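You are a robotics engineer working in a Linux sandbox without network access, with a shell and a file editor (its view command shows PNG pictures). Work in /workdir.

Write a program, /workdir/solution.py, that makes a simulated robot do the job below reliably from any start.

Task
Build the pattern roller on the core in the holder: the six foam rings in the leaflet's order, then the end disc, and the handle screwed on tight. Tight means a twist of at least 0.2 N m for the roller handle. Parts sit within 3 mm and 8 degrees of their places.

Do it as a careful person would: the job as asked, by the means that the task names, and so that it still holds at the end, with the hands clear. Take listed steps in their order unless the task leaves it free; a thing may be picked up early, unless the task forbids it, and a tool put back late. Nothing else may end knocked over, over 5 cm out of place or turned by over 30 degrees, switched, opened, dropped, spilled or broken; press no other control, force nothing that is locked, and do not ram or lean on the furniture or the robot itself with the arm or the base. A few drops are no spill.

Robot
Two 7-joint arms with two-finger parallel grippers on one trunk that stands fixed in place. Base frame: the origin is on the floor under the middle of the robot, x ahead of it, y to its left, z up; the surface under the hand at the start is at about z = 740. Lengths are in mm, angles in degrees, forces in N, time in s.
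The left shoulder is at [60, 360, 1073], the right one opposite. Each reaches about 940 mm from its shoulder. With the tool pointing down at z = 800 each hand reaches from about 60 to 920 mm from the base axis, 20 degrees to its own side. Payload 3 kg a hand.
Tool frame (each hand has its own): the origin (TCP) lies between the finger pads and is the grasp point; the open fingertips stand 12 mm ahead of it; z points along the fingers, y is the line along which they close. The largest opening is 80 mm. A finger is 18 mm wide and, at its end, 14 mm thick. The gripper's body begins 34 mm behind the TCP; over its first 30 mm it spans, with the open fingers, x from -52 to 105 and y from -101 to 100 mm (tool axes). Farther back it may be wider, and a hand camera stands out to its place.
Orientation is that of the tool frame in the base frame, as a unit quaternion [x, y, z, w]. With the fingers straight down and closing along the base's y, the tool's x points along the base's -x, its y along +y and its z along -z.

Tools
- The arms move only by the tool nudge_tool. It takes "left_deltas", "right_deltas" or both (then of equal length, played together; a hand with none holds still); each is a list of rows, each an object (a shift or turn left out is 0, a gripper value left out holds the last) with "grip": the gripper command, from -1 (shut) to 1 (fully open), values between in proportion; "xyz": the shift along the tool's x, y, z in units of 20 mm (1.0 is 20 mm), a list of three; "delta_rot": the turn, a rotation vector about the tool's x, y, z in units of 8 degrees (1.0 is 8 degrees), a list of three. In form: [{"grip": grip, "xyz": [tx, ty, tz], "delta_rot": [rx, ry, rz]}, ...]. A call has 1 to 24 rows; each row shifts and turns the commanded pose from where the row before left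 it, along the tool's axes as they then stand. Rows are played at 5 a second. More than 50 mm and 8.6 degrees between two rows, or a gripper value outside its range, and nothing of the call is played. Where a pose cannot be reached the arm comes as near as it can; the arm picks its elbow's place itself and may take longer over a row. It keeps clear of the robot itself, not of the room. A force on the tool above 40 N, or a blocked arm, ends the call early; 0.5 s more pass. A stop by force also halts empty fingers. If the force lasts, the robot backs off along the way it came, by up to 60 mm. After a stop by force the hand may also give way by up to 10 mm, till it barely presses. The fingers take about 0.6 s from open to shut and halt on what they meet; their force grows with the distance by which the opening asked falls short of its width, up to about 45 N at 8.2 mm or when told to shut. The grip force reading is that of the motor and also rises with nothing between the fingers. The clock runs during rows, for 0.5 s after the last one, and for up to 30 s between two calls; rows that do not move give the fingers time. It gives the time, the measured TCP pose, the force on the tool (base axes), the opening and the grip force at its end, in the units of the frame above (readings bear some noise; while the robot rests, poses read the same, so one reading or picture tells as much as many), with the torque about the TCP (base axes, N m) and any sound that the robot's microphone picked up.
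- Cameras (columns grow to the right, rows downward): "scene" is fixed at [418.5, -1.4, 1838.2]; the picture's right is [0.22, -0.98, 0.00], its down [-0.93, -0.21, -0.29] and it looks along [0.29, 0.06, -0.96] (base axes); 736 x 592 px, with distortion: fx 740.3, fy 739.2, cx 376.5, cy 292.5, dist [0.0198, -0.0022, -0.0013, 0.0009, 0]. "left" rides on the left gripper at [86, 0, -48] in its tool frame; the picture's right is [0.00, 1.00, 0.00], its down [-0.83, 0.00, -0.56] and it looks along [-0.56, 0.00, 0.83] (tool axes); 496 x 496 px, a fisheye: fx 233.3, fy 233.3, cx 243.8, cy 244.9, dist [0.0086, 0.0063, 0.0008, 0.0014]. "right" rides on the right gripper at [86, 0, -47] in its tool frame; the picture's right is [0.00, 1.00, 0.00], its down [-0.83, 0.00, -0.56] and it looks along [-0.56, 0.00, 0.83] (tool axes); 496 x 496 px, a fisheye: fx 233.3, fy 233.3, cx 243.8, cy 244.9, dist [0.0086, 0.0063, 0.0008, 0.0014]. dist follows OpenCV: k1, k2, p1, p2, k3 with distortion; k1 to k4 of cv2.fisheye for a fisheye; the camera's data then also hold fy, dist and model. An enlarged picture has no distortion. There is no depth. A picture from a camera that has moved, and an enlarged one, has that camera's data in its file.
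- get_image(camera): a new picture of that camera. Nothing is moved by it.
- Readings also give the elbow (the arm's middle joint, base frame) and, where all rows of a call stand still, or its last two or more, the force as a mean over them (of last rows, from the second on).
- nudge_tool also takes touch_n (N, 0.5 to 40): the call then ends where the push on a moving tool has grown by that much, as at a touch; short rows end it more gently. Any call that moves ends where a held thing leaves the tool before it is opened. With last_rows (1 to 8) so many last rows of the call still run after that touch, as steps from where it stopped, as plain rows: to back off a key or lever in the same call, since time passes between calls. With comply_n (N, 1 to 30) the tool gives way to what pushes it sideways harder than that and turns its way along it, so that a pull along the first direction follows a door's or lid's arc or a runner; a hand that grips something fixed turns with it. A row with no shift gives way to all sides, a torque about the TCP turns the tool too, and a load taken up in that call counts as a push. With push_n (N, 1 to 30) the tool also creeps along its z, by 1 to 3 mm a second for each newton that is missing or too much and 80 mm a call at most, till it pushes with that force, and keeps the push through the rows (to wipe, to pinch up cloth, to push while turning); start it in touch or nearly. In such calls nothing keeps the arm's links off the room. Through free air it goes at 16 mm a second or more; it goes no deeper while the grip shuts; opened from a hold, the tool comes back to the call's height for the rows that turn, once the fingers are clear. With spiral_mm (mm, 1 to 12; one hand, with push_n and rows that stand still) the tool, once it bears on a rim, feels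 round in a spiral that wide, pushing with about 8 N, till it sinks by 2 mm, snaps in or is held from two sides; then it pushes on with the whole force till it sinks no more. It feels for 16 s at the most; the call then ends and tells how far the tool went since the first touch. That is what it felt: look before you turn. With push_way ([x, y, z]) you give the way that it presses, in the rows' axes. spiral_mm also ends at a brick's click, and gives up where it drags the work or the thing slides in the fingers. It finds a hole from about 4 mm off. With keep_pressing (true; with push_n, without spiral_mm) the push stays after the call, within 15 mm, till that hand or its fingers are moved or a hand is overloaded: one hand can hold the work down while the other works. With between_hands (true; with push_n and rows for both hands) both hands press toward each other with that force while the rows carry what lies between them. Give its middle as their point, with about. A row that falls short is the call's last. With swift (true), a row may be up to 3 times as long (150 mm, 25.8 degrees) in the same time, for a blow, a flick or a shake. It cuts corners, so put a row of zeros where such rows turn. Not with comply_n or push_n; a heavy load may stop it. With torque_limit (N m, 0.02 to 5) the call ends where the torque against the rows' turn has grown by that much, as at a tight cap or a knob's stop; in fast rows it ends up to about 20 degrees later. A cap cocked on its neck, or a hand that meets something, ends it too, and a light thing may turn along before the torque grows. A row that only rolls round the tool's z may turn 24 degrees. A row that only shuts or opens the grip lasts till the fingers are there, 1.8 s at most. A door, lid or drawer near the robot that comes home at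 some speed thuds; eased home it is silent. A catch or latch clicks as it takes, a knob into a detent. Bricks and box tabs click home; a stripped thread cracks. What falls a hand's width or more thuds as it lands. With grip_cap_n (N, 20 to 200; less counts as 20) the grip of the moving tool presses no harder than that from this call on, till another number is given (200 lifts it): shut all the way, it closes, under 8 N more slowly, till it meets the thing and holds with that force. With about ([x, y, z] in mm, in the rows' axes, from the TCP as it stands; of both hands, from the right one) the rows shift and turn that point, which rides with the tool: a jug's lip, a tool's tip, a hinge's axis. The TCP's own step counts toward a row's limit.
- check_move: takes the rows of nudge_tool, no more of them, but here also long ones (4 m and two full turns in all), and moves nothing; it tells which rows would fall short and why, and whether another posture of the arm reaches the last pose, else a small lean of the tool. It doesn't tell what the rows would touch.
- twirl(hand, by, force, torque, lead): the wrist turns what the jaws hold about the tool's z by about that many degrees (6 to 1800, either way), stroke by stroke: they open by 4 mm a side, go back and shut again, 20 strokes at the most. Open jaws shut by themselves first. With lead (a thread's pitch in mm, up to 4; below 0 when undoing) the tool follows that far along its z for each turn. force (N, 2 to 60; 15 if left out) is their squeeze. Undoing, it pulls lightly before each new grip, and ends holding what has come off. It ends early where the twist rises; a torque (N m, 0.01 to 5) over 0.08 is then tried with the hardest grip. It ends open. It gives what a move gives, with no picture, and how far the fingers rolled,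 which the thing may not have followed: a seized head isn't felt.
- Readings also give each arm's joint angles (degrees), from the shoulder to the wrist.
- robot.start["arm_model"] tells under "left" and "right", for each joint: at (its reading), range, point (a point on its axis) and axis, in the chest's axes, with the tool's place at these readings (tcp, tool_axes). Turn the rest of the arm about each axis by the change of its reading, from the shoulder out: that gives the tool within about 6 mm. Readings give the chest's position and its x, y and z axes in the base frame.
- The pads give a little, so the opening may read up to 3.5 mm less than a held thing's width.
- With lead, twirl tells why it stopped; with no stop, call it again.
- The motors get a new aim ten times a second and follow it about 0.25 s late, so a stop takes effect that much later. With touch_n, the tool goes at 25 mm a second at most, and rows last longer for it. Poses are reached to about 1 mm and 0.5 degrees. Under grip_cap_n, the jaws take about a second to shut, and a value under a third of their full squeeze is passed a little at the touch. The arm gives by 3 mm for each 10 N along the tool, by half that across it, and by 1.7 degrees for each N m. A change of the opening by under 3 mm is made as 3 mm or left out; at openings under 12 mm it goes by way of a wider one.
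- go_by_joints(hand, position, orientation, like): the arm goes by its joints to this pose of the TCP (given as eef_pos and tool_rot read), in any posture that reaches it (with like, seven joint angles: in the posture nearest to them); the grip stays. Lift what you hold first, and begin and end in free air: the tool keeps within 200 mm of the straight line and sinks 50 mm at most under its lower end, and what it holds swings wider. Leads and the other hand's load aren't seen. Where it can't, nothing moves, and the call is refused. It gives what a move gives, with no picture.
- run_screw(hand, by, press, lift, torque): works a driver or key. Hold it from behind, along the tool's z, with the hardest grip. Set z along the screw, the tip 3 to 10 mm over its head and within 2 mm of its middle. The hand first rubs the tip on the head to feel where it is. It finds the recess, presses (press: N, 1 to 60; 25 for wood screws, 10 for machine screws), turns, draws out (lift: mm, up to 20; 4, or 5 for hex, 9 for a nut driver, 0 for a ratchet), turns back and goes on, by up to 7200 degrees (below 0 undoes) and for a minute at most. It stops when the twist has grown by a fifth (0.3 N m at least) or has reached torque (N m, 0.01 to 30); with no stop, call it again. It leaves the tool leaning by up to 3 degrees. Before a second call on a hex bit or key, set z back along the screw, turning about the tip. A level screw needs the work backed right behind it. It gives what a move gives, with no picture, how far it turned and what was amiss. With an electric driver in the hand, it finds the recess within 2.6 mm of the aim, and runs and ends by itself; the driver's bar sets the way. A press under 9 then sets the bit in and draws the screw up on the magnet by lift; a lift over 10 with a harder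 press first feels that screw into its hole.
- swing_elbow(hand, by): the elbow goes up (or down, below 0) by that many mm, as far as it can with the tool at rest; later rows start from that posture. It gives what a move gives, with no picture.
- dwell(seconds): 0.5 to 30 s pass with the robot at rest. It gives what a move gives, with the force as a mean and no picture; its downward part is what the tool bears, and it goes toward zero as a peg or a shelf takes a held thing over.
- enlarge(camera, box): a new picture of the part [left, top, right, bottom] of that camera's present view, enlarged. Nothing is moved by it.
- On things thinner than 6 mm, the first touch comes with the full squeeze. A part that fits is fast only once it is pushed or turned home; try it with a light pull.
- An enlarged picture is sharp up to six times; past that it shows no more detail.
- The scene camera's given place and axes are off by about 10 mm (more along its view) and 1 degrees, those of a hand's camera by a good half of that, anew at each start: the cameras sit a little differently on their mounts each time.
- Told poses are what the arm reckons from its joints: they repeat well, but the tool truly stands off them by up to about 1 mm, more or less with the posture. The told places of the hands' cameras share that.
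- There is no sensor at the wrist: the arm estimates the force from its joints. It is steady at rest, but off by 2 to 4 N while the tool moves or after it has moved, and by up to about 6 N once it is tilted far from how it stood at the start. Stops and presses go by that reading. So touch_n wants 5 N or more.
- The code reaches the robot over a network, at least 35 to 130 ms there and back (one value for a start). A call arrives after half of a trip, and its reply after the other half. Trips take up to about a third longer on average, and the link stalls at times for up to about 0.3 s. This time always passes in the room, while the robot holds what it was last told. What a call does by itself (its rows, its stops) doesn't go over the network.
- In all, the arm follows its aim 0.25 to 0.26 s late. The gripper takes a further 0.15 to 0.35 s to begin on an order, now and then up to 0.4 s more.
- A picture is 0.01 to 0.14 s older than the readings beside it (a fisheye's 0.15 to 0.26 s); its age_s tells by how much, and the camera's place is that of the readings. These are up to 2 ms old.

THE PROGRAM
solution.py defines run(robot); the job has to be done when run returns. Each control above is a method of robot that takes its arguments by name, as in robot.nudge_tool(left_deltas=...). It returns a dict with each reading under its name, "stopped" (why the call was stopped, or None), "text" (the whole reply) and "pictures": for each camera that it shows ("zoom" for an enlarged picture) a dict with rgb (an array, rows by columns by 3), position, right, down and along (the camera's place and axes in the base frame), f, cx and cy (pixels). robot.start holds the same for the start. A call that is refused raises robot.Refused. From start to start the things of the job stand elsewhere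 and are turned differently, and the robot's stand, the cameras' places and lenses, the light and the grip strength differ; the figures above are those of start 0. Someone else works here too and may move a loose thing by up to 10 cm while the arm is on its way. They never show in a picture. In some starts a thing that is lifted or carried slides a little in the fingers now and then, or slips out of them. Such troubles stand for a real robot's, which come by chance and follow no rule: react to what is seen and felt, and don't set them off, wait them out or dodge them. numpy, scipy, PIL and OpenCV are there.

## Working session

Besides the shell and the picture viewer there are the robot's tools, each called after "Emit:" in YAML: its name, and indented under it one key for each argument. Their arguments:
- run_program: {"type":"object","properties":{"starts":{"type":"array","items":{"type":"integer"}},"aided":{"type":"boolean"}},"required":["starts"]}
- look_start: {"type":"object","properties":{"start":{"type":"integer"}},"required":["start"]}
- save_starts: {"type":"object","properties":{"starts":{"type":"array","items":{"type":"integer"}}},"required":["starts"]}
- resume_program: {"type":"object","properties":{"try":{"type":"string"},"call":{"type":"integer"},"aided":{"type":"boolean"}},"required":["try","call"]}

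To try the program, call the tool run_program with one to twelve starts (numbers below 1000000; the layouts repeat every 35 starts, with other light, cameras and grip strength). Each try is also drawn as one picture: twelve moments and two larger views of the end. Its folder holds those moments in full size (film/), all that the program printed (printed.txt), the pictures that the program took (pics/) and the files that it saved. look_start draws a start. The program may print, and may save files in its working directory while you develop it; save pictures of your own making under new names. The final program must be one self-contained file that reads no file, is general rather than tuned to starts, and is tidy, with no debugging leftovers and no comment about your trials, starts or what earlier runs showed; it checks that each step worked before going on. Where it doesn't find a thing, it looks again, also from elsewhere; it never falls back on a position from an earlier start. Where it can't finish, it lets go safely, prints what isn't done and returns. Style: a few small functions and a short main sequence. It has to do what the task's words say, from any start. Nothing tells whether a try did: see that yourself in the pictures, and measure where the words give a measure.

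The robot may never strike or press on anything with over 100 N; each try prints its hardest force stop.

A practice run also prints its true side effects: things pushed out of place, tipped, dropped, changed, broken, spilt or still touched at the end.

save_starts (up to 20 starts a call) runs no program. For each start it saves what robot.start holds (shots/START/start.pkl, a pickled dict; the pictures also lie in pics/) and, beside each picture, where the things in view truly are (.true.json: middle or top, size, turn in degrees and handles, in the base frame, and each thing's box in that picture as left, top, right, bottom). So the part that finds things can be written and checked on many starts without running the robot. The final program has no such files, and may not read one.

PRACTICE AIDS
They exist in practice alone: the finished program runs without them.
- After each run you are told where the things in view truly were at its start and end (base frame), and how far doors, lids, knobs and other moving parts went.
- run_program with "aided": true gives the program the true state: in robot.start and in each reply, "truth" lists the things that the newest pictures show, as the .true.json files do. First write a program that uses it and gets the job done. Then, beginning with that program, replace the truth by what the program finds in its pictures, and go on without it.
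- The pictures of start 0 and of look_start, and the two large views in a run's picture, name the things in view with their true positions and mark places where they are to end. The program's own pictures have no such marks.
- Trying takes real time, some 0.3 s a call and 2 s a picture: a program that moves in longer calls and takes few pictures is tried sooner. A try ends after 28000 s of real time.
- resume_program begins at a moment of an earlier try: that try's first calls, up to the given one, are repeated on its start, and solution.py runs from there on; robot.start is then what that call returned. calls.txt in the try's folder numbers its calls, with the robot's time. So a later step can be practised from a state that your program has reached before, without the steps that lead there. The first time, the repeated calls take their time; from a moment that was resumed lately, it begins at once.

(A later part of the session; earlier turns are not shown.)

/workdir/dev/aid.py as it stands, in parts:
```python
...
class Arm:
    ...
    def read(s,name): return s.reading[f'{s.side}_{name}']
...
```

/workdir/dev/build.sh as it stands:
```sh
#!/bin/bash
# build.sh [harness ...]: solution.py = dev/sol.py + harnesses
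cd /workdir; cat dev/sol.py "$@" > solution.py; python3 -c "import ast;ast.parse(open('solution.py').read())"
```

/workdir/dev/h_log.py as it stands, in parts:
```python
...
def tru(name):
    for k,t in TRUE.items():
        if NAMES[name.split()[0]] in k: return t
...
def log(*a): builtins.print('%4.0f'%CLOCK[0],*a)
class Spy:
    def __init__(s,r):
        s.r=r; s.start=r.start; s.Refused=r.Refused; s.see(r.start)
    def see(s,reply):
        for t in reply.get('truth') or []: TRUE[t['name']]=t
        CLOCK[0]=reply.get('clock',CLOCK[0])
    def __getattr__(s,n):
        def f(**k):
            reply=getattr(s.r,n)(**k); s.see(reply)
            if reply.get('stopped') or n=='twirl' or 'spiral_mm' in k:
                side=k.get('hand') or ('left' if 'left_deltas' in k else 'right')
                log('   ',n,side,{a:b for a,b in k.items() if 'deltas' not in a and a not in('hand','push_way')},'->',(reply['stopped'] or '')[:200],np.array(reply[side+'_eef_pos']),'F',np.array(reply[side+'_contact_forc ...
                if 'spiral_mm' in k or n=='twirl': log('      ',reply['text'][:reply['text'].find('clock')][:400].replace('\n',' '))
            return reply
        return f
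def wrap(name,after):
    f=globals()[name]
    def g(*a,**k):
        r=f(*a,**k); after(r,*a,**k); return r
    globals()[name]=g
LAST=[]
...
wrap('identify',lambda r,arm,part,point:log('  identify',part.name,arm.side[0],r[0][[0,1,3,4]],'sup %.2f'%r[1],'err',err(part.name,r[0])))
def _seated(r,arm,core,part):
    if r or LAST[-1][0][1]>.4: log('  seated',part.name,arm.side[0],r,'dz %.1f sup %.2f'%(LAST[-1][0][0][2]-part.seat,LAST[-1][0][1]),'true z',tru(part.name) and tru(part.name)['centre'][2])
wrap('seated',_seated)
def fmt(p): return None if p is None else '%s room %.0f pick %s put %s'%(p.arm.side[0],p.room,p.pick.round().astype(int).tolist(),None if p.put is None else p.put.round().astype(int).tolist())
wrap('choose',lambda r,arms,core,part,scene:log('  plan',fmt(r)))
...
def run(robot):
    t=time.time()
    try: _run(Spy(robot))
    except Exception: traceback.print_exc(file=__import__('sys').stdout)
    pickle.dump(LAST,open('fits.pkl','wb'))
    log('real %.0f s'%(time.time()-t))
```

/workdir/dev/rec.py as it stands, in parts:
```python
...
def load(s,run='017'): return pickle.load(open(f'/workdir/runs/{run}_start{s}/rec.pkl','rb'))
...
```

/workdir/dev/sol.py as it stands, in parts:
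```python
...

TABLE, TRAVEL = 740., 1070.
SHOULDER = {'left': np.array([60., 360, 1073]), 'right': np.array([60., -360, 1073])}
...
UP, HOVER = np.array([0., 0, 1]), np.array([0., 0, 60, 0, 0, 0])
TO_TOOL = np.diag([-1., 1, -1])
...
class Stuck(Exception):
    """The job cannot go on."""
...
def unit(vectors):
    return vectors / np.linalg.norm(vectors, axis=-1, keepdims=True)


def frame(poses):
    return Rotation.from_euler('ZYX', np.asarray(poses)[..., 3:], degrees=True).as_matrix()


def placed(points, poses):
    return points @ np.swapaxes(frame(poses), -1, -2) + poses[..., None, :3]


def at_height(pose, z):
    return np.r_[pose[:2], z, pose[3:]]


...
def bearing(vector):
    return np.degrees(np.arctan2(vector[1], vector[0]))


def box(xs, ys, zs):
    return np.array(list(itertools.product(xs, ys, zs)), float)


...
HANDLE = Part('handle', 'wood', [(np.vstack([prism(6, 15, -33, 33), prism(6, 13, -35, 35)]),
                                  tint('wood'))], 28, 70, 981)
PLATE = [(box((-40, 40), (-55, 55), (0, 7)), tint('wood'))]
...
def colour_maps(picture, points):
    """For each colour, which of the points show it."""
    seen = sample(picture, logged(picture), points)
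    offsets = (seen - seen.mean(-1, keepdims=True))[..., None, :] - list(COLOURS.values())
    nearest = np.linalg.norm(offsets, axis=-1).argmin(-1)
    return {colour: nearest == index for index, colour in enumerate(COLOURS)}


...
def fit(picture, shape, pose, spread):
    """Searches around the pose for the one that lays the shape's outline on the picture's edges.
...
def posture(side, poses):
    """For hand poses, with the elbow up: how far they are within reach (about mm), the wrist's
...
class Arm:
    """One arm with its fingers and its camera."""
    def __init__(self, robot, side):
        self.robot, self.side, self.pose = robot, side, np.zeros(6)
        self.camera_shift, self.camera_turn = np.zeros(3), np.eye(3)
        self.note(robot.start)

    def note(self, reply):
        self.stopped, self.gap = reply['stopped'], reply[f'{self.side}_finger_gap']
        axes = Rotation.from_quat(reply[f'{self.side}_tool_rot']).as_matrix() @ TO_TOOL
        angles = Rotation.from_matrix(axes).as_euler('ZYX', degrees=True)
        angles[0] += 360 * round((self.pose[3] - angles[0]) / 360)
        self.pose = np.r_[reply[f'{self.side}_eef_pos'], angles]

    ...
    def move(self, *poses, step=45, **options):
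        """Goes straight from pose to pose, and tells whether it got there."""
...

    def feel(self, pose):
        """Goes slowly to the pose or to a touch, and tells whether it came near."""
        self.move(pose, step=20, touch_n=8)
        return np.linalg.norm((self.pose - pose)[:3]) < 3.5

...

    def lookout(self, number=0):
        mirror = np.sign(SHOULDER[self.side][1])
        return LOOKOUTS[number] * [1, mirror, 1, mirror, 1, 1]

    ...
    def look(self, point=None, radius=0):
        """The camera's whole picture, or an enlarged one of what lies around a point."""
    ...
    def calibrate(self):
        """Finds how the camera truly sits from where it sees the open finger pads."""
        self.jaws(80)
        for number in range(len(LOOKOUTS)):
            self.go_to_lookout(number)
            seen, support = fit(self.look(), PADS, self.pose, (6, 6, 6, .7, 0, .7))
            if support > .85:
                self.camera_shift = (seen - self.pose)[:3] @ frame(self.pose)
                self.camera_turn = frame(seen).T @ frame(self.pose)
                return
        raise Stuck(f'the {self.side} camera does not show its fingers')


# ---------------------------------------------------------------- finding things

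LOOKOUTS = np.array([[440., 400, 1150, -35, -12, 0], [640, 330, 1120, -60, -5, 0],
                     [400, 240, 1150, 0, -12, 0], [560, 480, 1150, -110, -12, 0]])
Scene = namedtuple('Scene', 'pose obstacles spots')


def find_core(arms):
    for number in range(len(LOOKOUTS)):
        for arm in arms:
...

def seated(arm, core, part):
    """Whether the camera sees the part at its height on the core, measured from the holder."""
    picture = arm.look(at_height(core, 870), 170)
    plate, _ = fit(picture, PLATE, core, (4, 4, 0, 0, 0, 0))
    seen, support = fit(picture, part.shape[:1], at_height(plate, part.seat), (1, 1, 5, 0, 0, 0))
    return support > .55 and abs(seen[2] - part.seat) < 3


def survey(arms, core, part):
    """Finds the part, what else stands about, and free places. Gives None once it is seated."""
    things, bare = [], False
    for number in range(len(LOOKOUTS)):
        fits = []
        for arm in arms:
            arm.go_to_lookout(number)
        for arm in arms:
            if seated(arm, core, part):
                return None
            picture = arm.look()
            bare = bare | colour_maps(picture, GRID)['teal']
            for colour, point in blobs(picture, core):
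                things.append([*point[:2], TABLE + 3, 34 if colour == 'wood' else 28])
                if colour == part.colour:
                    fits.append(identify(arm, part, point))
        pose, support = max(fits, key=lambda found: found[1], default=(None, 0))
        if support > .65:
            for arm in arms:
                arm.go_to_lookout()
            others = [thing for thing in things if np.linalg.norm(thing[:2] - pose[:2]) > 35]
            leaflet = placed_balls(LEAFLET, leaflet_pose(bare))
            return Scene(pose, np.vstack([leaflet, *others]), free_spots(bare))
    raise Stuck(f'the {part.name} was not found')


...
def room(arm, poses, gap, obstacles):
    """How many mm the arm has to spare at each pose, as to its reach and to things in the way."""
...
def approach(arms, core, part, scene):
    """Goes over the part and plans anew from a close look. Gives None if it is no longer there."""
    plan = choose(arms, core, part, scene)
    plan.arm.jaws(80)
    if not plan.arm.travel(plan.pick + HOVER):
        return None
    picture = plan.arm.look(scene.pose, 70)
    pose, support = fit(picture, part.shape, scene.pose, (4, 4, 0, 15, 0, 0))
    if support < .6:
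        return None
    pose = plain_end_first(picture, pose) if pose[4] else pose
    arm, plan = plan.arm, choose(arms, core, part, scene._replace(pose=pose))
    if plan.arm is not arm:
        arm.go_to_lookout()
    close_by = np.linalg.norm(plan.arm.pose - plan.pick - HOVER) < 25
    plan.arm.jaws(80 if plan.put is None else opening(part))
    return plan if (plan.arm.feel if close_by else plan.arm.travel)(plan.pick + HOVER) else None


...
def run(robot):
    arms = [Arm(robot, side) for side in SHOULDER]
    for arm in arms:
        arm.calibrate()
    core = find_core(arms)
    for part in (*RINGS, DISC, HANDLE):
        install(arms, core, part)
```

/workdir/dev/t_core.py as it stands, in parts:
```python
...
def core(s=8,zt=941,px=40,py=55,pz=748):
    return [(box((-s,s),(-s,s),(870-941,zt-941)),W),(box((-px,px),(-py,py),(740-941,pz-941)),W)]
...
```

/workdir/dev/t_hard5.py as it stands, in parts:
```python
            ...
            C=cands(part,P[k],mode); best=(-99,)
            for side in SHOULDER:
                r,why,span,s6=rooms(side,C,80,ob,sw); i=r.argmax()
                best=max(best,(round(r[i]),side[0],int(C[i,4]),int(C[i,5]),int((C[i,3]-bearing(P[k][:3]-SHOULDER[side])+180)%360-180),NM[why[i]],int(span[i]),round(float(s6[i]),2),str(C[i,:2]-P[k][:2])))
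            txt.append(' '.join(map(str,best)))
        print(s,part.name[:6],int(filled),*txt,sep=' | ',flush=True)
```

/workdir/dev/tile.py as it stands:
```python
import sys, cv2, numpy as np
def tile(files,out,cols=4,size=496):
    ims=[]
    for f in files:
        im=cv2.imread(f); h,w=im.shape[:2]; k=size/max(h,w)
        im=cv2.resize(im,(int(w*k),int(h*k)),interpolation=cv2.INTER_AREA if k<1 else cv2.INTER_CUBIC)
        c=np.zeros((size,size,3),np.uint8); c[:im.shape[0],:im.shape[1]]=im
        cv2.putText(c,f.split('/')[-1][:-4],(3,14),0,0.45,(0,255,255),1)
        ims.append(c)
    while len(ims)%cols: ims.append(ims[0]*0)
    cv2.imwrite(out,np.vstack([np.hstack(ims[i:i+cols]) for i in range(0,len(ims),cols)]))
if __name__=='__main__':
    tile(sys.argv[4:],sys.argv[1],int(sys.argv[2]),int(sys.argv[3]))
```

View /workdir/runs/020_start2/film.png

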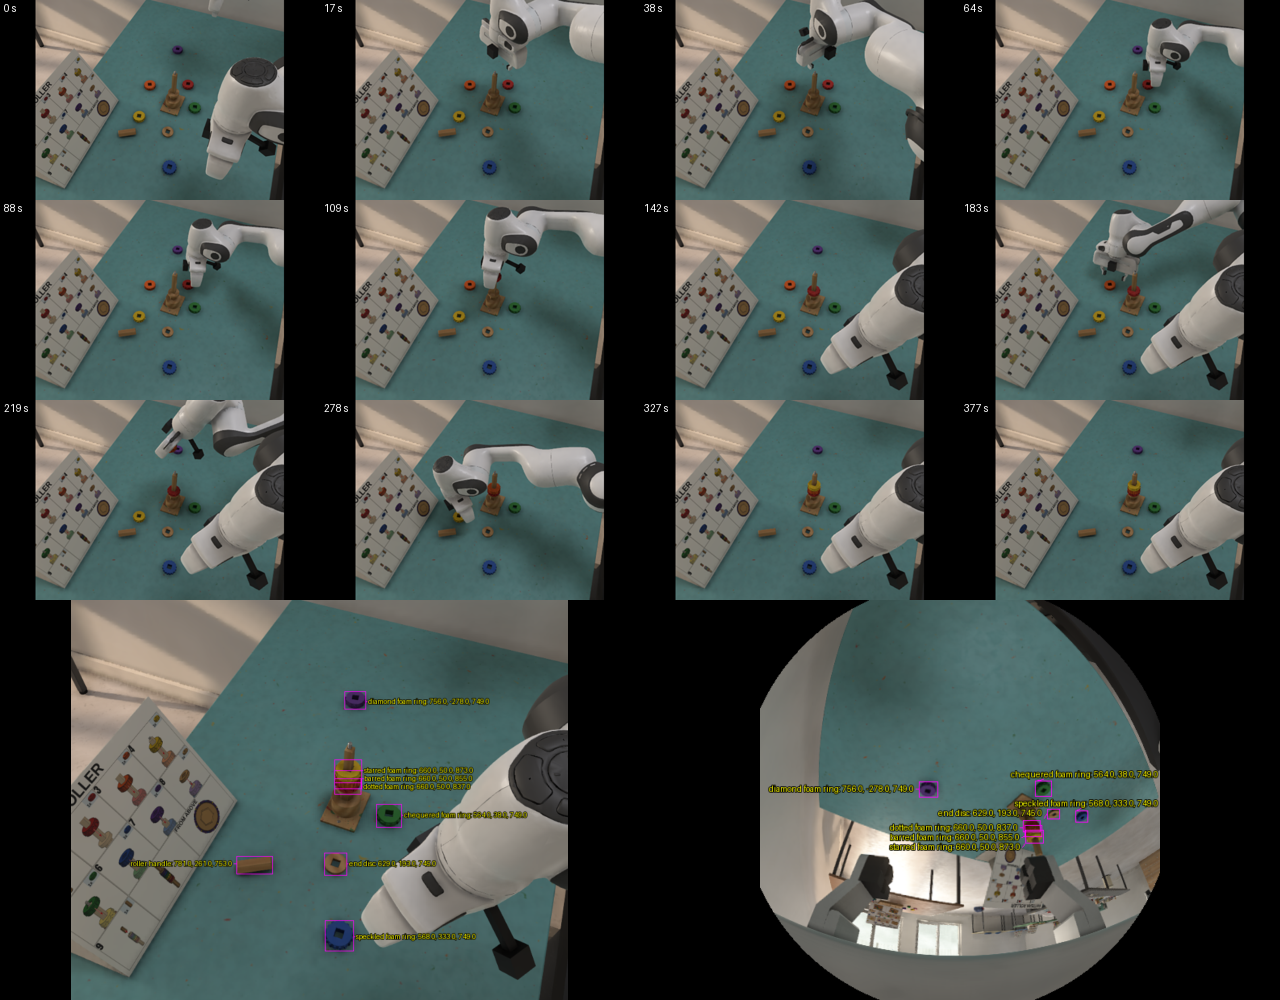

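```bash
cd /workdir; sed -n 40,75p runs/020_start2/printed.txt | cut -c1-330 | grep -v seated; python3 dev/tile.py tmp/a.png 3 660 runs/020_start2/film/11* shots/2/pics/000_scene.png $(ls runs/020_start2/pics/*_right.png | tail -1); ls runs/020_start2/film
```

```text
 227     nudge_tool right {'touch_n': 8} -> stopped in row 4 (right hand): the force on the tool changed by as much as was asked; the commanded pose now lies on the row's line, as far along as the tool got [658.7  50.9 954.9] F [-1.8  2.5  0.8]
 247     nudge_tool right {'push_n': 10, 'spiral_mm': 5} ->  [656.3  51.9 906. ] F [1.4 0.2 8.3]
 247        
 254   thread_on True [-3.7  2.1 -0.3  4.  -0.8 -0.1] gap 52.1
 260   identify yellow ring l [754.1 163.5  10.1   0. ] sup 0.94 err [-13.9  -8.5   0.   -3.9]
 260   plan l room 22 pick [754, 164, 755, 50, 10, 0] put [661, 50, 931, 39, 10, 0]
 278   plan l room 21 pick [769, 171, 755, 50, 10, 0] put [661, 50, 931, 35, 10, 0]
 280   approach yellow ring ok sup 0.95 err [ 1.  -1.2  0.  -0.2]
 300   thread_on True [ 0.2  0.1 -0.1  0.2 -0.2 -0.3] gap 52.1
 328   identify green ring l [547.6  33.4  10.6   0. ] sup 0.90 err [-14.4  -4.6   0.   -1.4]
 328   identify green ring r [562.4  34.2  11.5   0. ] sup 0.93 err [ 0.4 -3.8  0.  -0.5]
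 328   plan r room 22 pick [562, 34, 754, -30, 0, 0] put [660, 49, 930, -43, 0, 0]
 345   plan r room 22 pick [564, 38, 754, -30, 0, 0] put [660, 49, 930, -44, 0, 0]
 347   approach green ring ok sup 0.82 err [ 1.7 -0.   0.   1.1]
 375     nudge_tool right {} -> stopped in row 20 (right hand): the arm was blocked; the commanded pose is now the measured one [ 451.2 -357.2 1143.4] F [ 0.1  1.1 -1. ]
 376     nudge_tool right {} -> stopped in row 3 (right hand): the arm was blocked (forearm on something outside); the commanded pose is now the measured one [ 450.4 -357.  1143.7] F [0.  1.6 0.8]
 377     nudge_tool right {} -> stopped in row 3 (right hand): the arm was blocked; the commanded pose is now the measured one [ 449.7 -357.9 1144. ] F [-0.5  0.1 -0.1]
Traceback (most recent call last):
  File "solution.py", line 724, in run
    try: _run(Spy(robot))
         ~~~~^^^^^^^^^^^^
  File "solution.py", line 669, in run
    install(arms, core, part)
    ~~~~~~~^^^^^^^^^^^^^^^^^^
  File "solution.py", line 652, in install
00_0s.png
01_17s.png
02_38s.png
03_64s.png
04_88s.png
05_109s.png
06_142s.png
07_183s.png
08_219s.png
09_278s.png
10_327s.png
11_377s.png
```

View /workdir/tmp/a.png

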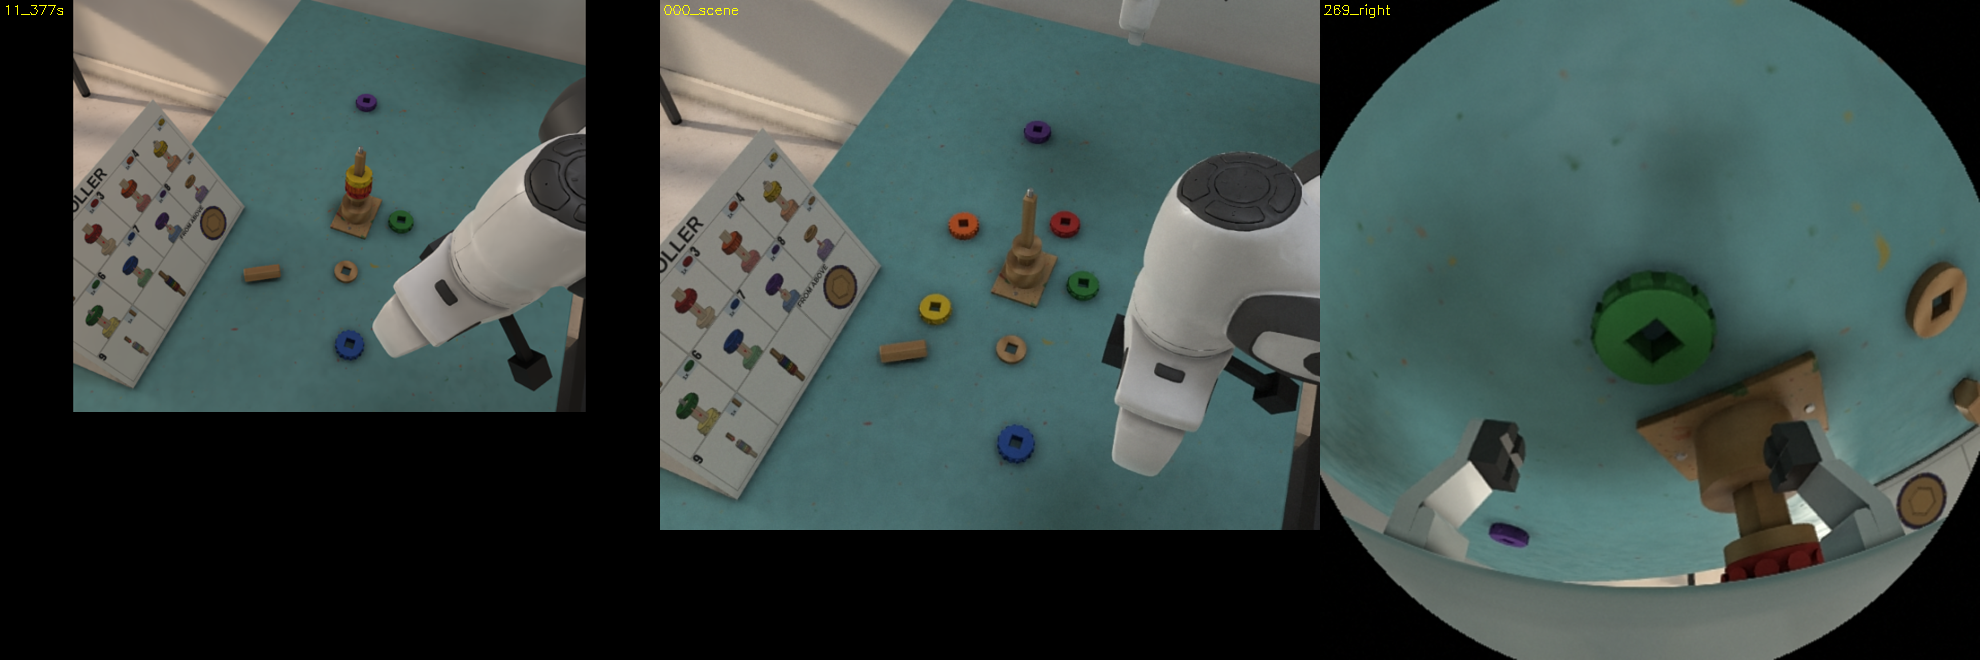

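```bash
cd /workdir; cat > dev/h_peek.py <<'E'

def run(robot):
    s=robot.start
    print(s['text'][:1500])
    for c in ('scene','left','right'): robot.get_image(camera=c)
    a=Arm(robot,'left'); a.pose[3]=-35
    a.move(np.array([560,330,1150,-110,-45,0.])); robot.get_image(camera='left')
E
dev/build.sh dev/h_peek.py
```

```text
(no output)
```

Emit:
resume_program:
  try: "020_start2"
  call: 247
  aided: true

```text
start 2: the program ran to its end; ended at 378 s after 5 calls; force stops 0; side effects: none; picture: runs/021_start2/film.png
truly, at the start (base frame, mm): dotted foam ring middle [631.0, -75.0, 749.0], turned -167.0 degrees; barred foam ring middle [795.0, -4.0, 749.0], turned 28.0 degrees; starred foam ring middle [768.0, 172.0, 749.0], turned -76.0 degrees; chequered foam ring middle [562.0, 38.0, 749.0], turned -78.0 degrees; speckled foam ring middle [568.0, 333.0, 749.0], turned -87.0 degrees; diamond foam ring middle [756.0, -278.0, 749.0], turned -78.0 degrees; end disc middle [629.0, 193.0, 745.0], turned 1.0 degrees; roller handle middle [781.0, 261.0, 753.0], turned -149.0 degrees; roller core middle [660.0, 50.0, 852.0], turned -90.0 degrees
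truly, at the end (base frame, mm): dotted foam ring middle [660.0, 50.0, 837.0], turned 180.0 degrees; barred foam ring middle [660.0, 50.0, 855.0], turned -91.0 degrees; starred foam ring middle [660.0, 50.0, 873.0], turned -91.0 degrees; chequered foam ring middle [564.0, 38.0, 749.0], turned -78.0 degrees; speckled foam ring middle [568.0, 333.0, 749.0], turned -87.0 degrees; diamond foam ring middle [756.0, -278.0, 749.0], turned -78.0 degrees; end disc middle [629.0, 193.0, 745.0], turned 1.0 degrees; roller handle middle [781.0, 261.0, 753.0], turned -149.0 degrees; roller core middle [660.0, 50.0, 852.0], turned -90.0 degrees
clock: 375.1
left_eef_pos: [440.7, 399.2, 1149.7]
left_tool_rot: [0.299, 0.949, -0.03, 0.1]
left_contact_force: [-0.3, -0.3, -2.1]
left_ft_torque: [-0.02, -0.22, 0.06]
left_finger_gap: 69.3
left_gripper_force: 0.1
left_joint angles: [-38.7, -41.4, 23.5, 143.5, 26.6, 69.9, -62.7]
left_elbow: [-38.1, 239.1, 1360.0]
right_eef_pos: [451.1, -357.0, 1143.2]
right_tool_rot: [-0.253, 0.963, 0.025, 0.093]
right_contact_force: [0.1, 1.1, -1.0]
right_ft_torque: [-0.1, -0.07, -0.08]
right_finger_gap: 69.6
right_gripper_force: 0.0
right_joint angles: [84.2, -83.6, -51.0, 138.8, -59.0, 98.9, 20.8]
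right_elbow: [92.2, -673.0, 1159.9]
right joints allow a turn about the tool's z of: [200.0, -230.0]
the right forearm leant on something, up to 83 N
chest position: [0.3, 0.5, 1072.9]
chest axes: [[1.0, -0.0002, -0.0002], [0.0002, 1.0, -0.0005], [0.0002, 0.0005, 1.0]]
stops so far: 1
stopped in row 20 (right hand): the arm was blocked; the commanded pose is now the measured one
```

```bash
cd /workdir
python3 - <<'E'
s=open('dev/sol.py').read()
a=s.index("def seated("); b=s.index("def survey(")
s=s[:a]+'''def seated(arm, core, part):
    """Whether the near side of the part's place on the core shows the part's colour."""
    picture, above_middle = arm.look(at_height(core, part.seat), 60), 22 if part is HANDLE else 0
    place = np.r_[core[:2], part.seat, bearing(picture['position'] - core[:3]), 0, 0]
    patch = box([part.width / 2 - 1], range(-6, 7), above_middle + np.arange(-2, 3))
    return colour_maps(picture, placed(patch, place)[None])[part.colour].mean() > .6


'''+s[b:]
s=s.replace('''        raise Stuck(f'the {self.side} camera does not show its fingers')
''','''        raise Stuck(f'the {self.side} camera does not show its fingers')

    def aim_camera(self, core):
        """Corrects the camera's tilt, which the pads hardly show, by where it sees the holder."""
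        picture = self.look(core, 90)
        seen, support = fit(picture, PLATE, core, (10, 10, 0, 2, 0, 0))
        eye, tcp, axes = picture['position'], self.pose[:3], frame(self.pose)
        sighted = eye + unit(seen[:3] - eye) * np.linalg.norm(core[:3] - eye)
        if support > .55:
            turn = Rotation.align_vectors((core[:3] - tcp) @ axes, (sighted - tcp) @ axes)[0]
            self.camera_turn = turn.as_matrix() @ self.camera_turn
''')
s=s.replace('''    core = find_core(arms)
''','''    core = find_core(arms)
    for arm in arms:
        arm.aim_camera(core)
''')
s=s.replace("scene.pose, (4, 4, 0, 15, 0, 0))","scene.pose, (6, 6, 0, 15, 0, 0))")
open('dev/sol.py','w').write(s)
h=open('dev/h_log.py').read()
a=h.index("def _seated"); b=h.index("wrap('seated'")
h=h[:a]+'''def _seated(r,arm,core,part):
    t=tru(part.name)
    if r or t and abs(t['centre'][2]-part.seat)<3: log('  seated',part.name,arm.side[0],r,'true z',t and t['centre'][2])
'''+h[b:]
h=h.replace("            if reply.get('stopped')","""            for side in SHOULDER:
                if side+'_elbow' in reply and (k.get('hand')==side or side+'_deltas' in k):
                    sw=swivel(side,reply); REPLIES.append((CLOCK[0],n,side,{a:b for a,b in k.items() if 'deltas' not in a},len(k.get(side+'_deltas',[])),sw,{a:b for a,b in reply.items() if a.startswith(side) or a in('text','stopped')}))
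                    if 'leant' in reply['text']: log('   LEANT',[l for l in reply['text'].split('\\n') if 'leant' in l])
            if reply.get('stopped')""")
h=h.replace("class Spy:","""REPLIES=[]
def swivel(side,reply):
    S=SHOULDER[side]; E=np.array(reply[side+'_elbow']); R=Rotation.from_quat(reply[side+'_tool_rot']).as_matrix()
    W=np.array(reply[side+'_eef_pos'])-207*R[:,2]; line=unit(W-S); up=unit(UP-line*line[2]); lat=np.cross(up,line)*np.sign(S[1])
    return np.degrees(np.arctan2((E-S)@lat,(E-S)@up))
class Spy:""")
h=h.replace("    pickle.dump(LAST","    pickle.dump(REPLIES,open('replies.pkl','wb')); log('swivel range',*[(s,np.round([f([r[5] for r in REPLIES if r[2]==s]) for f in (min,max)])) for s in SHOULDER])\n    pickle.dump(LAST")
open('dev/h_log.py','w').write(h)
E
dev/build.sh dev/h_log.py
```

```text
(no output)
```

Emit:
run_program:
  starts: [2]
  aided: true

```text
start 2: the program ran to its end; ended at 240 s after 157 calls; force stops 0; side effects: none; picture: runs/022_start2/film.png
truly, at the start (base frame, mm): dotted foam ring middle [631.0, -75.0, 749.0], turned -167.0 degrees; barred foam ring middle [795.0, -4.0, 749.0], turned 28.0 degrees; starred foam ring middle [768.0, 172.0, 749.0], turned -76.0 degrees; chequered foam ring middle [562.0, 38.0, 749.0], turned -78.0 degrees; speckled foam ring middle [568.0, 333.0, 749.0], turned -87.0 degrees; diamond foam ring middle [756.0, -278.0, 749.0], turned -78.0 degrees; end disc middle [629.0, 193.0, 745.0], turned 1.0 degrees; roller handle middle [781.0, 261.0, 753.0], turned -149.0 degrees; roller core middle [660.0, 50.0, 852.0], turned -90.0 degrees
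truly, at the end (base frame, mm): dotted foam ring middle [660.0, 50.0, 837.0], turned 180.0 degrees; barred foam ring middle [660.0, 50.0, 855.0], turned -90.0 degrees; starred foam ring middle [660.0, 50.0, 873.0], turned -90.0 degrees; chequered foam ring middle [562.0, 40.0, 749.0], turned -78.0 degrees; speckled foam ring middle [568.0, 333.0, 749.0], turned -87.0 degrees; diamond foam ring middle [756.0, -278.0, 749.0], turned -78.0 degrees; end disc middle [629.0, 193.0, 745.0], turned 1.0 degrees; roller handle middle [781.0, 261.0, 753.0], turned -149.0 degrees
al_mm': 5} -> stopped in row 1 (right hand): it sank and bears again, or is held from two sides; the commanded pose is now the measured one [659.2  52.4 904.9] F [-1.5  2.2  1.1]
 133        
 138   thread_on True [ 0.6  1.2  0.7  0.3  0.1 -0. ] gap 52.1
 145   seated orange ring l True true z 855.0
 145   identify yellow ring l [767.4 172.6  11.9   0. ] sup 0.97 err [-0.6  0.6  0.  -2.1]
 145   plan l room 22 pick [768, 173, 755, 40, 10, 0] put [661, 50, 931, 28, 10, 0]
 162   plan l room 22 pick [769, 172, 755, 40, 10, 0] put [661, 50, 931, 26, 10, 0]
 164   approach yellow ring ok sup 0.94 err [ 0.3 -0.1  0.   0.1]
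 184   thread_on True [ 0.1  0.7  0.2  0.  -0.1  0.4] gap 52.1
 189   seated yellow ring l True true z 873.0
 189   identify green ring l [562.2  39.2  11.4   0. ] sup 0.90 err [ 0.2  1.2  0.  -0.6]
 189   identify green ring r [563.8  37.2  10.2   0. ] sup 0.93 err [ 1.8 -0.8  0.  -1.8]
 189   plan r room 22 pick [564, 37, 754, -30, 0, 0] put [660, 50, 930, -41, 0, 0]
 207   plan r room 22 pick [564, 40, 754, -30, 0, 0] put [660, 50, 930, -42, 0, 0]
 210   approach green ring ok sup 0.82 err [ 2.3  1.5  0.  -0.8]
 237    LEANT ['the right forearm leant on something, up to 36 N']
 237     nudge_tool right {} -> stopped in row 20 (right hand): the arm was blocked; the commanded pose is now the measured one [ 449.4 -358.5 1145.8] F [-0.7  0.8 -0.9]
 238    LEANT ['the right forearm leant on something, up to 49 N']
 238     nudge_tool right {} -> stopped in row 3 (right hand): the arm was blocked; the commanded pose is now the measured one [ 448.8 -359.1 1146.6] F [-0.4  0.8 -0.1]
 240    LEANT ['the right forearm leant on something, up to 42 N']
 240     nudge_tool right {} -> stopped in row 3 (right hand): the arm was blocked; the commanded pose is now the measured one [ 448.  -358.5 1146.7] F [ 0.4 -1.  -0.5]
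Traceback (most recent call last):
  File "solution.py", line 746, in run
    try: _run(Spy(robot))
         ~~~~^^^^^^^^^^^^
  File "solution.py", line 681, in run
    install(arms, core, part)
    ~~~~~~~^^^^^^^^^^^^^^^^^^
  File "solution.py", line 662, in install
    scene = survey(arms, core, part)
  File "solution.py", line 455, in survey
    arm.go_to_lookout(number)
    ~~~~~~~~~~~~~~~~~^^^^^^^^
  File "solution.py", line 321, in go_to_lookout
    raise Stuck(f'the {self.side} arm is blocked')
<run_path>.Stuck: the right arm is blocked
 240 swivel range ('left', array([-54.,  29.])) ('right', array([-40.,  83.]))
 240 real 134 s
```

```bash
cd /workdir; cat > dev/posture.py <<'E'
import sys,pickle,numpy as np
sys.path.insert(0,'dev')
from sol import *
np.set_printoptions(suppress=True,precision=0,linewidth=220)
R=pickle.load(open(f'runs/{sys.argv[1]}/replies.pkl','rb')); t0,t1=(float(x) for x in (sys.argv[3:5] or (0,1e9))); last=None
for t,n,side,opt,rows,sw,r in R:
    if side[0] not in sys.argv[2] or not t0<=t<=t1: continue
    p=np.r_[r[side+'_eef_pos'],Rotation.from_matrix(Rotation.from_quat(r[side+'_tool_rot']).as_matrix()@TO_TOOL).as_euler('ZYX',degrees=True)[:2]]
    if last is not None and np.abs(p-last).max()<12 and n=='nudge_tool' and not r['stopped']: continue
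    last=p; extra=[l for l in r['text'].split('\n') if not l.startswith(('left_','right_','chest','clock','stops so')) and 'allow a turn' not in l]
    print('%4.0f'%t,n[:5],side[0],rows,'T' if 'touch_n' in opt else 'P' if 'push_n' in opt else ' ',p,'sw %.0f'%sw,np.array(r[side+'_joint angles']),' '.join(extra)[:150])
E
python3 dev/posture.py 022_start2 r; python3 dev/posture.py 022_start2 l; head -12 runs/022_start2/printed.txt | cut -c1-200
```

```text
   5 nudge r 1   [ 577. -153. 1133.    0.    0.] sw -0 [ 18.  -0.   4. 110.   0.  71.  22.] 
   8 nudge r 10   [ 440. -400. 1150.   35.  -12.] sw 14 [ 11. -40. -18. 145.  -4.  64. -37.] 
  50 nudge r 12   [ 631.  -74. 1069.   30.    0.] sw 1 [25. 16.  2. 98. -1. 67. -3.] 
  61 nudge r 14 T [632. -73. 814.  30.  -0.] sw 1 [ 26.  36.   1. 107.  -1.  37.  -3.] 
  66 nudge r 5 T [629. -72. 754.  30.  -0.] sw 1 [ 26.  44.   1. 105.  -1.  32.  -2.] 
  71 nudge r 13   [ 660.   48. 1070.   18.    0.] sw 2 [32. 34.  3. 70. -2. 76. 17.] 
  75 nudge r 6 T [660.  50. 991.  18.  -0.] sw 2 [32. 36.  3. 78. -2. 66. 18.] 
  78 nudge r 5 T [660.  50. 929.  18.   0.] sw 2 [32. 40.  3. 80. -2. 60. 18.] 
  88 nudge r 18   [ 442. -401. 1150.   35.  -12.] sw 16 [ 14. -40. -20. 144.  -6.  64. -36.] 
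  97 nudge r 16   [ 794.   -6. 1069.   80.  -28.] sw -11 [ 26.  46.  -9.  56.  33.  67. -70.] 
 108 nudge r 14 T [794.  -5. 817.  80. -28.] sw -15 [ 26.  63.  -7.  62.  41.  46. -83.] 
 114 nudge r 5 T [790.  -6. 756.  80. -28.] sw -16 [ 26.  70.  -5.  57.  41.  44. -84.] 
 120 nudge r 20   [ 684.   40. 1070.  -16.  -28.] sw -31 [ 78.  37. -53.  89.  10.  48.  47.] 
 122 nudge r 4   [ 660.   51. 1070.  -38.  -28.] sw -39 [ 82.  44. -59.  81.  12.  63.  69.] 
 125 nudge r 5 T [659.  51. 992. -38. -28.] sw -39 [ 81.  48. -56.  87.  13.  54.  70.] 
 128 nudge r 4 T [659.  52. 955. -38. -28.] sw -40 [ 80.  50. -53.  88.  14.  52.  71.] stopped in row 3 (right hand): the force on the tool changed by as much as was asked; the commanded pose now lies on the row's line, as far along as t
 133 nudge r 1 P [659.  52. 905. -38. -28.] sw -40 [ 78.  54. -50.  89.  15.  47.  72.] the right tool went since the first touch: [0.2, 0.7, -50.0] stopped in row 1 (right hand): it sank and bears again, or is held from two sides; the co
 135 nudge r 3 T [660.  52. 932. -38. -28.] sw -40 [ 79.  52. -52.  88.  14.  49.  72.] 
 144 nudge r 18   [ 439. -399. 1150.   35.  -12.] sw 68 [ 66. -73. -50. 141. -48.  87.   1.] 
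 196 nudge r 14   [ 566.   37. 1071.  -30.   -0.] sw 34 [ 164.  -34. -112.   95.  -33.   74.   88.] 
 207 nudge r 14 T [562.  38. 813. -30.   0.] sw 62 [ 164.  -67. -114.  101.  -69.   64.  105.] 
 213 nudge r 5 T [565.  39. 755. -30.  -0.] sw 72 [ 164.  -79. -112.   97.  -81.   67.  107.] 
 217 nudge r 12   [ 601.   44. 1070.  -34.   -0.] sw 65 [164. -60. -92.  83. -60.  92. 100.] right hand out of reach, approached as far as the arm can: row 10 (row 10: joint 1 at its end (1 is at the shoulder); short by 28.0 mm and 3.0 degrees
 218 nudge r 3   [ 564.   40. 1070.  -30.    0.] sw 66 [158. -60. -88.  92. -60.  90. 102.] 
 232 nudge r 17 T [564.  39. 754. -30.   0.] sw 72 [ 164.  -79. -113.   98.  -81.   66.  107.] 
 237 nudge r 20   [ 449. -358. 1146.   30.  -11.] sw 83 [ 84. -84. -50. 139. -59. 100.  20.] the right forearm leant on something, up to 36 N stopped in row 20 (right hand): the arm was blocked; the commanded pose is now the measured one
 238 nudge r 4   [ 449. -359. 1147.   31.  -11.] sw 83 [ 84. -84. -50. 139. -58.  99.  20.] the right forearm leant on something, up to 49 N hardest press of base, trunk or arm so far: 38 N stopped in row 3 (right hand): the arm was blocked; 
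 240 nudge r 4   [ 448. -358. 1147.   31.  -11.] sw 83 [ 84. -84. -50. 139. -58.  99.  19.] the right forearm leant on something, up to 42 N hardest press of base, trunk or arm so far: 42 N stopped in row 3 (right hand): the arm was blocked; 
   1 nudge l 1   [ 429.  362. 1089.    0.    0.] sw 1 [  1. -33.  -1. 148.  -1.  65.   0.] 
   3 nudge l 7   [ 440.  400. 1150.  -35.  -12.] sw 12 [  8. -39. -15. 145.  -2.  64. -38.] 
  14 nudge l 16   [ 654.   50. 1070.   63.    0.] sw 6 [14. 22. 16. 89. -6. 69. 94.] 
  16 nudge l 4 T [ 655.   50. 1021.   63.   -0.] sw 7 [15. 25. 15. 93. -7. 64. 94.] 
  20 nudge l 16   [ 655.   51. 1070.  -28.   -0.] sw 11 [  6.  24.  26.  89. -11.  70.   6.] 
  23 nudge l 4 T [ 654.   50. 1020.  -28.   -0.] sw 12 [  6.  26.  25.  93. -12.  63.   7.] 
  27 nudge l 15   [ 654.   50. 1070. -117.    0.] sw 18 [ -5.  27.  40.  88. -18.  71. -79.] 
  30 nudge l 4 T [ 655.   50. 1020. -118.   -0.] sw 19 [ -4.  29.  39.  93. -20.  65. -78.] 
  34 nudge l 15   [ 654.   51. 1070.  152.    0.] sw 28 [ -15.   32.   55.   88.  -27.   74. -164.] 
  36 nudge l 4 T [ 655.   50. 1020.  152.   -0.] sw 29 [ -15.   35.   53.   92.  -29.   68. -163.] 
  41 nudge l 20   [ 492.  311. 1131.  -78.   -9.] sw -21 [-42. -31.  38. 134.  29.  73. -95.] 
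  43 nudge l 7   [ 439.  399. 1151.  -35.  -12.] sw -28 [-51. -46.  32. 143.  34.  75. -69.] 
 151 nudge l 13   [ 768.  172. 1070.   40.   10.] sw -45 [-140.  -55.  121.   52.   51.   99.   38.] 
 162 nudge l 14 T [767. 173. 815.  40.  10.] sw -52 [-136.  -70.  127.   67.   59.   76.   29.] 
 167 nudge l 5 T [769. 172. 755.  40.  10.] sw -54 [-138.  -76.  129.   64.   62.   72.   30.] 
 172 nudge l 13   [ 662.   52. 1071.   25.   10.] sw -41 [-113.  -45.  116.   76.   45.   92.   30.] 
 176 nudge l 5 T [661.  51. 991.  25.  10.] sw -42 [-112.  -48.  118.   84.   48.   83.   27.] 
 179 nudge l 4 T [661.  51. 931.  26.  10.] sw -44 [-112.  -52.  121.   86.   51.   78.   25.] 
 188 nudge l 16   [ 438.  398. 1149.  -35.  -12.] sw -20 [-40. -42.  25. 144.  28.  71. -64.] 
  44 core [660.4  50.1 740.   -0.4   0.    0. ] err [ 0.4  0.1 -0.4] supports [1.0, 1.0, 0.33, 0.72, 0.17, 0.8, 0.75, 0.88, 0.78, 0.9, 0.6, 0.85, 0.78] cam [array([-2.1,  3.5, -0.7]), array([-7.6, -1.
  44   identify red ring l [630.8 -73.7  14.5   0. ] sup 0.95 err [-0.2  1.3  0.   1.5]
  44   identify red ring r [629.7 -76.2  12.3   0. ] sup 0.93 err [-1.3 -1.2  0.  -0.7]
  44   plan r room 22 pick [631, -74, 754, 30, 0, 0] put [660, 50, 930, 15, 0, 0]
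  61   plan r room 22 pick [630, -72, 754, 30, 0, 0] put [660, 50, 930, 18, 0, 0]
  63   approach red ring ok sup 0.95 err [-1.4  2.7  0.  -1.3]
  83   thread_on True [-0.2  0.5  0.2 -0.2  0.1  0. ] gap 52.1
  89   seated red ring l True true z 837.0
  89   identify orange ring l [793.8  -3.3  27.8   0. ] sup 0.93 err [-1.2  0.7  0.  -0.2]
  89   identify orange ring r [790.5 -10.8  26.1   0. ] sup 0.93 err [-4.5 -6.8  0.  -1.9]
  89   plan r room 22 pick [794, -5, 757, 80, -28, 0] put [659, 51, 933, -38, -28, 0]
 108   plan r room 22 pick [791, -5, 757, 80, -28, 0] put [659, 51, 933, -38, -28, 0]
```

```bash
cd /workdir; python3 - <<'E'
s=open('dev/sol.py').read()
a=s.index("    def feel(self, pose)"); b=s.index("    def lookout(self")
s=s[:a]+'''    def feel(self, *poses, force=8):
        """Goes slowly along the poses or to a touch, and tells whether it came near the last."""
        self.move(*poses, step=20, touch_n=force)
        return np.linalg.norm((self.pose - poses[-1])[:3]) < 3.5

    def high_over(self, pose):
        """The pose lifted above all things, and drawn in where that is out of reach."""
        pose = at_height(pose, max(pose[2], TRAVEL))
        for _ in range(12):
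            if posture(self.side, pose[None])[0] < 4 and pose[0] > 550:
                pose[:2] += 5 * unit(SHOULDER[self.side][:2] - pose[:2])
        return pose

    def swing(self, pose):
        """Goes by the joints, to a posture with the elbow up and so well away from the room."""
        shoulder, outward = SHOULDER[self.side], np.sign(SHOULDER[self.side][1])
        heading = bearing(posture(self.side, pose[None])[1][0] - shoulder)
        like = [-heading * outward, 10, 0, 100, 0, 65, (pose[3] - heading) * outward]
        reply = self.robot.go_by_joints(
            hand=self.side, position=list(pose[:3]), like=like,
            orientation=list(Rotation.from_matrix(frame(pose) @ TO_TOOL).as_quat()))
        self.note(reply)
        return not self.stopped

    def travel(self, pose):
        """Goes up, across above all things and down again, and tells whether it got there."""
        leaving, arriving = (at_height(p, max(p[2], 940)) for p in (self.pose, pose))
        return (self.move(leaving, self.high_over(leaving)) and self.swing(self.high_over(pose))
                and self.feel(arriving, pose))

'''+s[b:]
s=s.replace('''        angles[0] += 360 * round((self.pose[3] - angles[0]) / 360)
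''','''        joints = reply[f'{self.side}_joint angles']
        wound = (joints[6] - joints[0]) * np.sign(SHOULDER[self.side][1])
        angles[0] += 360 * round((wound - angles[0]) / 360)
''')
s=s.replace("self.robot, self.side, self.pose = robot, side, np.zeros(6)","self.robot, self.side = robot, side")
s=s.replace("TABLE, TRAVEL = 740., 1070.","TABLE, TRAVEL = 740., 1080.")
open('dev/sol.py','w').write(s)
E
dev/build.sh dev/h_log.py
```

```text
(no output)
```

Emit:
run_program:
  starts: [2]
  aided: true

```text
start 2: the program ran to its end; ended at 676 s after 392 calls; force stops 0; side effects: none; picture: runs/023_start2/film.png
truly, at the start (base frame, mm): dotted foam ring middle [631.0, -75.0, 749.0], turned -167.0 degrees; barred foam ring middle [795.0, -4.0, 749.0], turned 28.0 degrees; starred foam ring middle [768.0, 172.0, 749.0], turned -76.0 degrees; chequered foam ring middle [562.0, 38.0, 749.0], turned -78.0 degrees; speckled foam ring middle [568.0, 333.0, 749.0], turned -87.0 degrees; diamond foam ring middle [756.0, -278.0, 749.0], turned -78.0 degrees; end disc middle [629.0, 193.0, 745.0], turned 1.0 degrees; roller handle middle [781.0, 261.0, 753.0], turned -149.0 degrees; roller core middle [660.0, 50.0, 852.0], turned -90.0 degrees
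truly, at the end (base frame, mm): dotted foam ring middle [660.0, 50.0, 837.0], turned 179.0 degrees; barred foam ring middle [660.0, 50.0, 855.0], turned -1.0 degrees; starred foam ring middle [660.0, 50.0, 873.0], turned -1.0 degrees; chequered foam ring middle [660.0, 50.0, 891.0], turned -91.0 degrees; speckled foam ring middle [660.0, 50.0, 909.0], turned -91.0 degrees; diamond foam ring middle [660.0, 50.0, 927.0], turned -91.0 degrees; end disc middle [660.0, 50.0, 941.0], turned -2.0 degrees; roller handle middle [660.0, 50.0, 981.0], turned 35.0 degrees
nd disc l [796.2 268.7  -5.7   0. ] sup 0.08 err [167.2  75.7   0.   -6.7]
 376   identify end disc r [629.1 190.8   0.2   0. ] sup 1.00 err [ 0.1 -2.2  0.  -0.8]
 376   plan l room 22 pick [630, 191, 755, -30, 10, 0] put [660, 50, 951, -31, 10, 0]
 394   plan l room 22 pick [631, 193, 755, -30, 10, 0] put [660, 50, 951, -31, 10, 0]
 396   approach end disc ok sup 0.94 err [ 1.7 -0.1  0.  -0.7]
 417   thread_on True [-0.1 -0.2  0.2  0.1  0.1 -0. ] gap 45.5
 424   seated end disc l True true z 941.0
 424   identify handle l [780.2 261.1  30.9 -90. ] sup 1.00 err [-0.8  0.1  0.  -0.1]
 424   plan l room 15 pick [760, 249, 756, 31, -20, 0] put [433, -66, 798, 0, 70, 0]
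 442   plan l room 15 pick [761, 250, 756, 31, -20, 0] put [433, -66, 798, 0, 70, 0]
 445   approach handle ok sup 1.00 err [-0.1  0.6  0.  -0.1]
 468     nudge_tool left {'touch_n': 8} -> stopped in row 5 (left hand): the force on the tool changed by as much as was asked; the commanded pose now lies on the row's line, as far along as the tool got [433.5 -66.  798.3] F [ 2.3 -0.5 -0.1]
 476   identify handle l [429.3 -63.9   0.9   0. ] sup 1.00 err [-0.7  2.1  0.   0.9]
 476   identify handle r [430.6 -65.8   0.3   0. ] sup 1.00 err [0.6 0.2 0.  0.3]
 476   plan l room 20 pick [429, -64, 800, -60, 0, 0] put [660, 50, 1011, -1, 0, 0]
 492   plan l room 19 pick [432, -66, 800, -60, 0, 0] put [660, 50, 1011, 0, 0, 0]
 495   approach handle ok sup 1.00 err [ 1.8 -0.5  0.  -0.5]
 508     nudge_tool left {'touch_n': 8} -> stopped in row 4 (left hand): the force on the tool changed by as much as was asked; the commanded pose now lies on the row's line, as far along as the tool got [ 660.8   49.2 1017.1] F [ 0.4 -1.5 -0.7]
 525     nudge_tool left {'push_n': 10, 'spiral_mm': 5} ->  [ 659.8   44.3 1010.7] F [1.2 2.1 6.3]
 525        
 530   thread_on True [-1.2 -5.3 -0.4  0.1 -0.7  0.3] gap 29.4
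 600     twirl left {'by': 1800, 'force': 20, 'torque': 0.45, 'lead': 1.5} ->  [ 660.    48.9 1006. ] F [-0.1  0.1 -2.2]
 600        
 646     twirl left {'by': 1800, 'force': 20, 'torque': 0.45, 'lead': 1.5} -> the twist at the wrist rose to the torque asked for [ 659.4   50.5 1005.1] F [ 0.4 -0.7 -2.2]
 646        
 653   seated handle l False true z 981.0
 653   seated handle r False true z 981.0
 665   seated handle l False true z 981.0
 665   seated handle r False true z 981.0
 676   seated handle l True true z 981.0
 676 swivel range ('left', array([-5., 32.])) ('right', array([-5., 20.]))
 676 real 398 s
```

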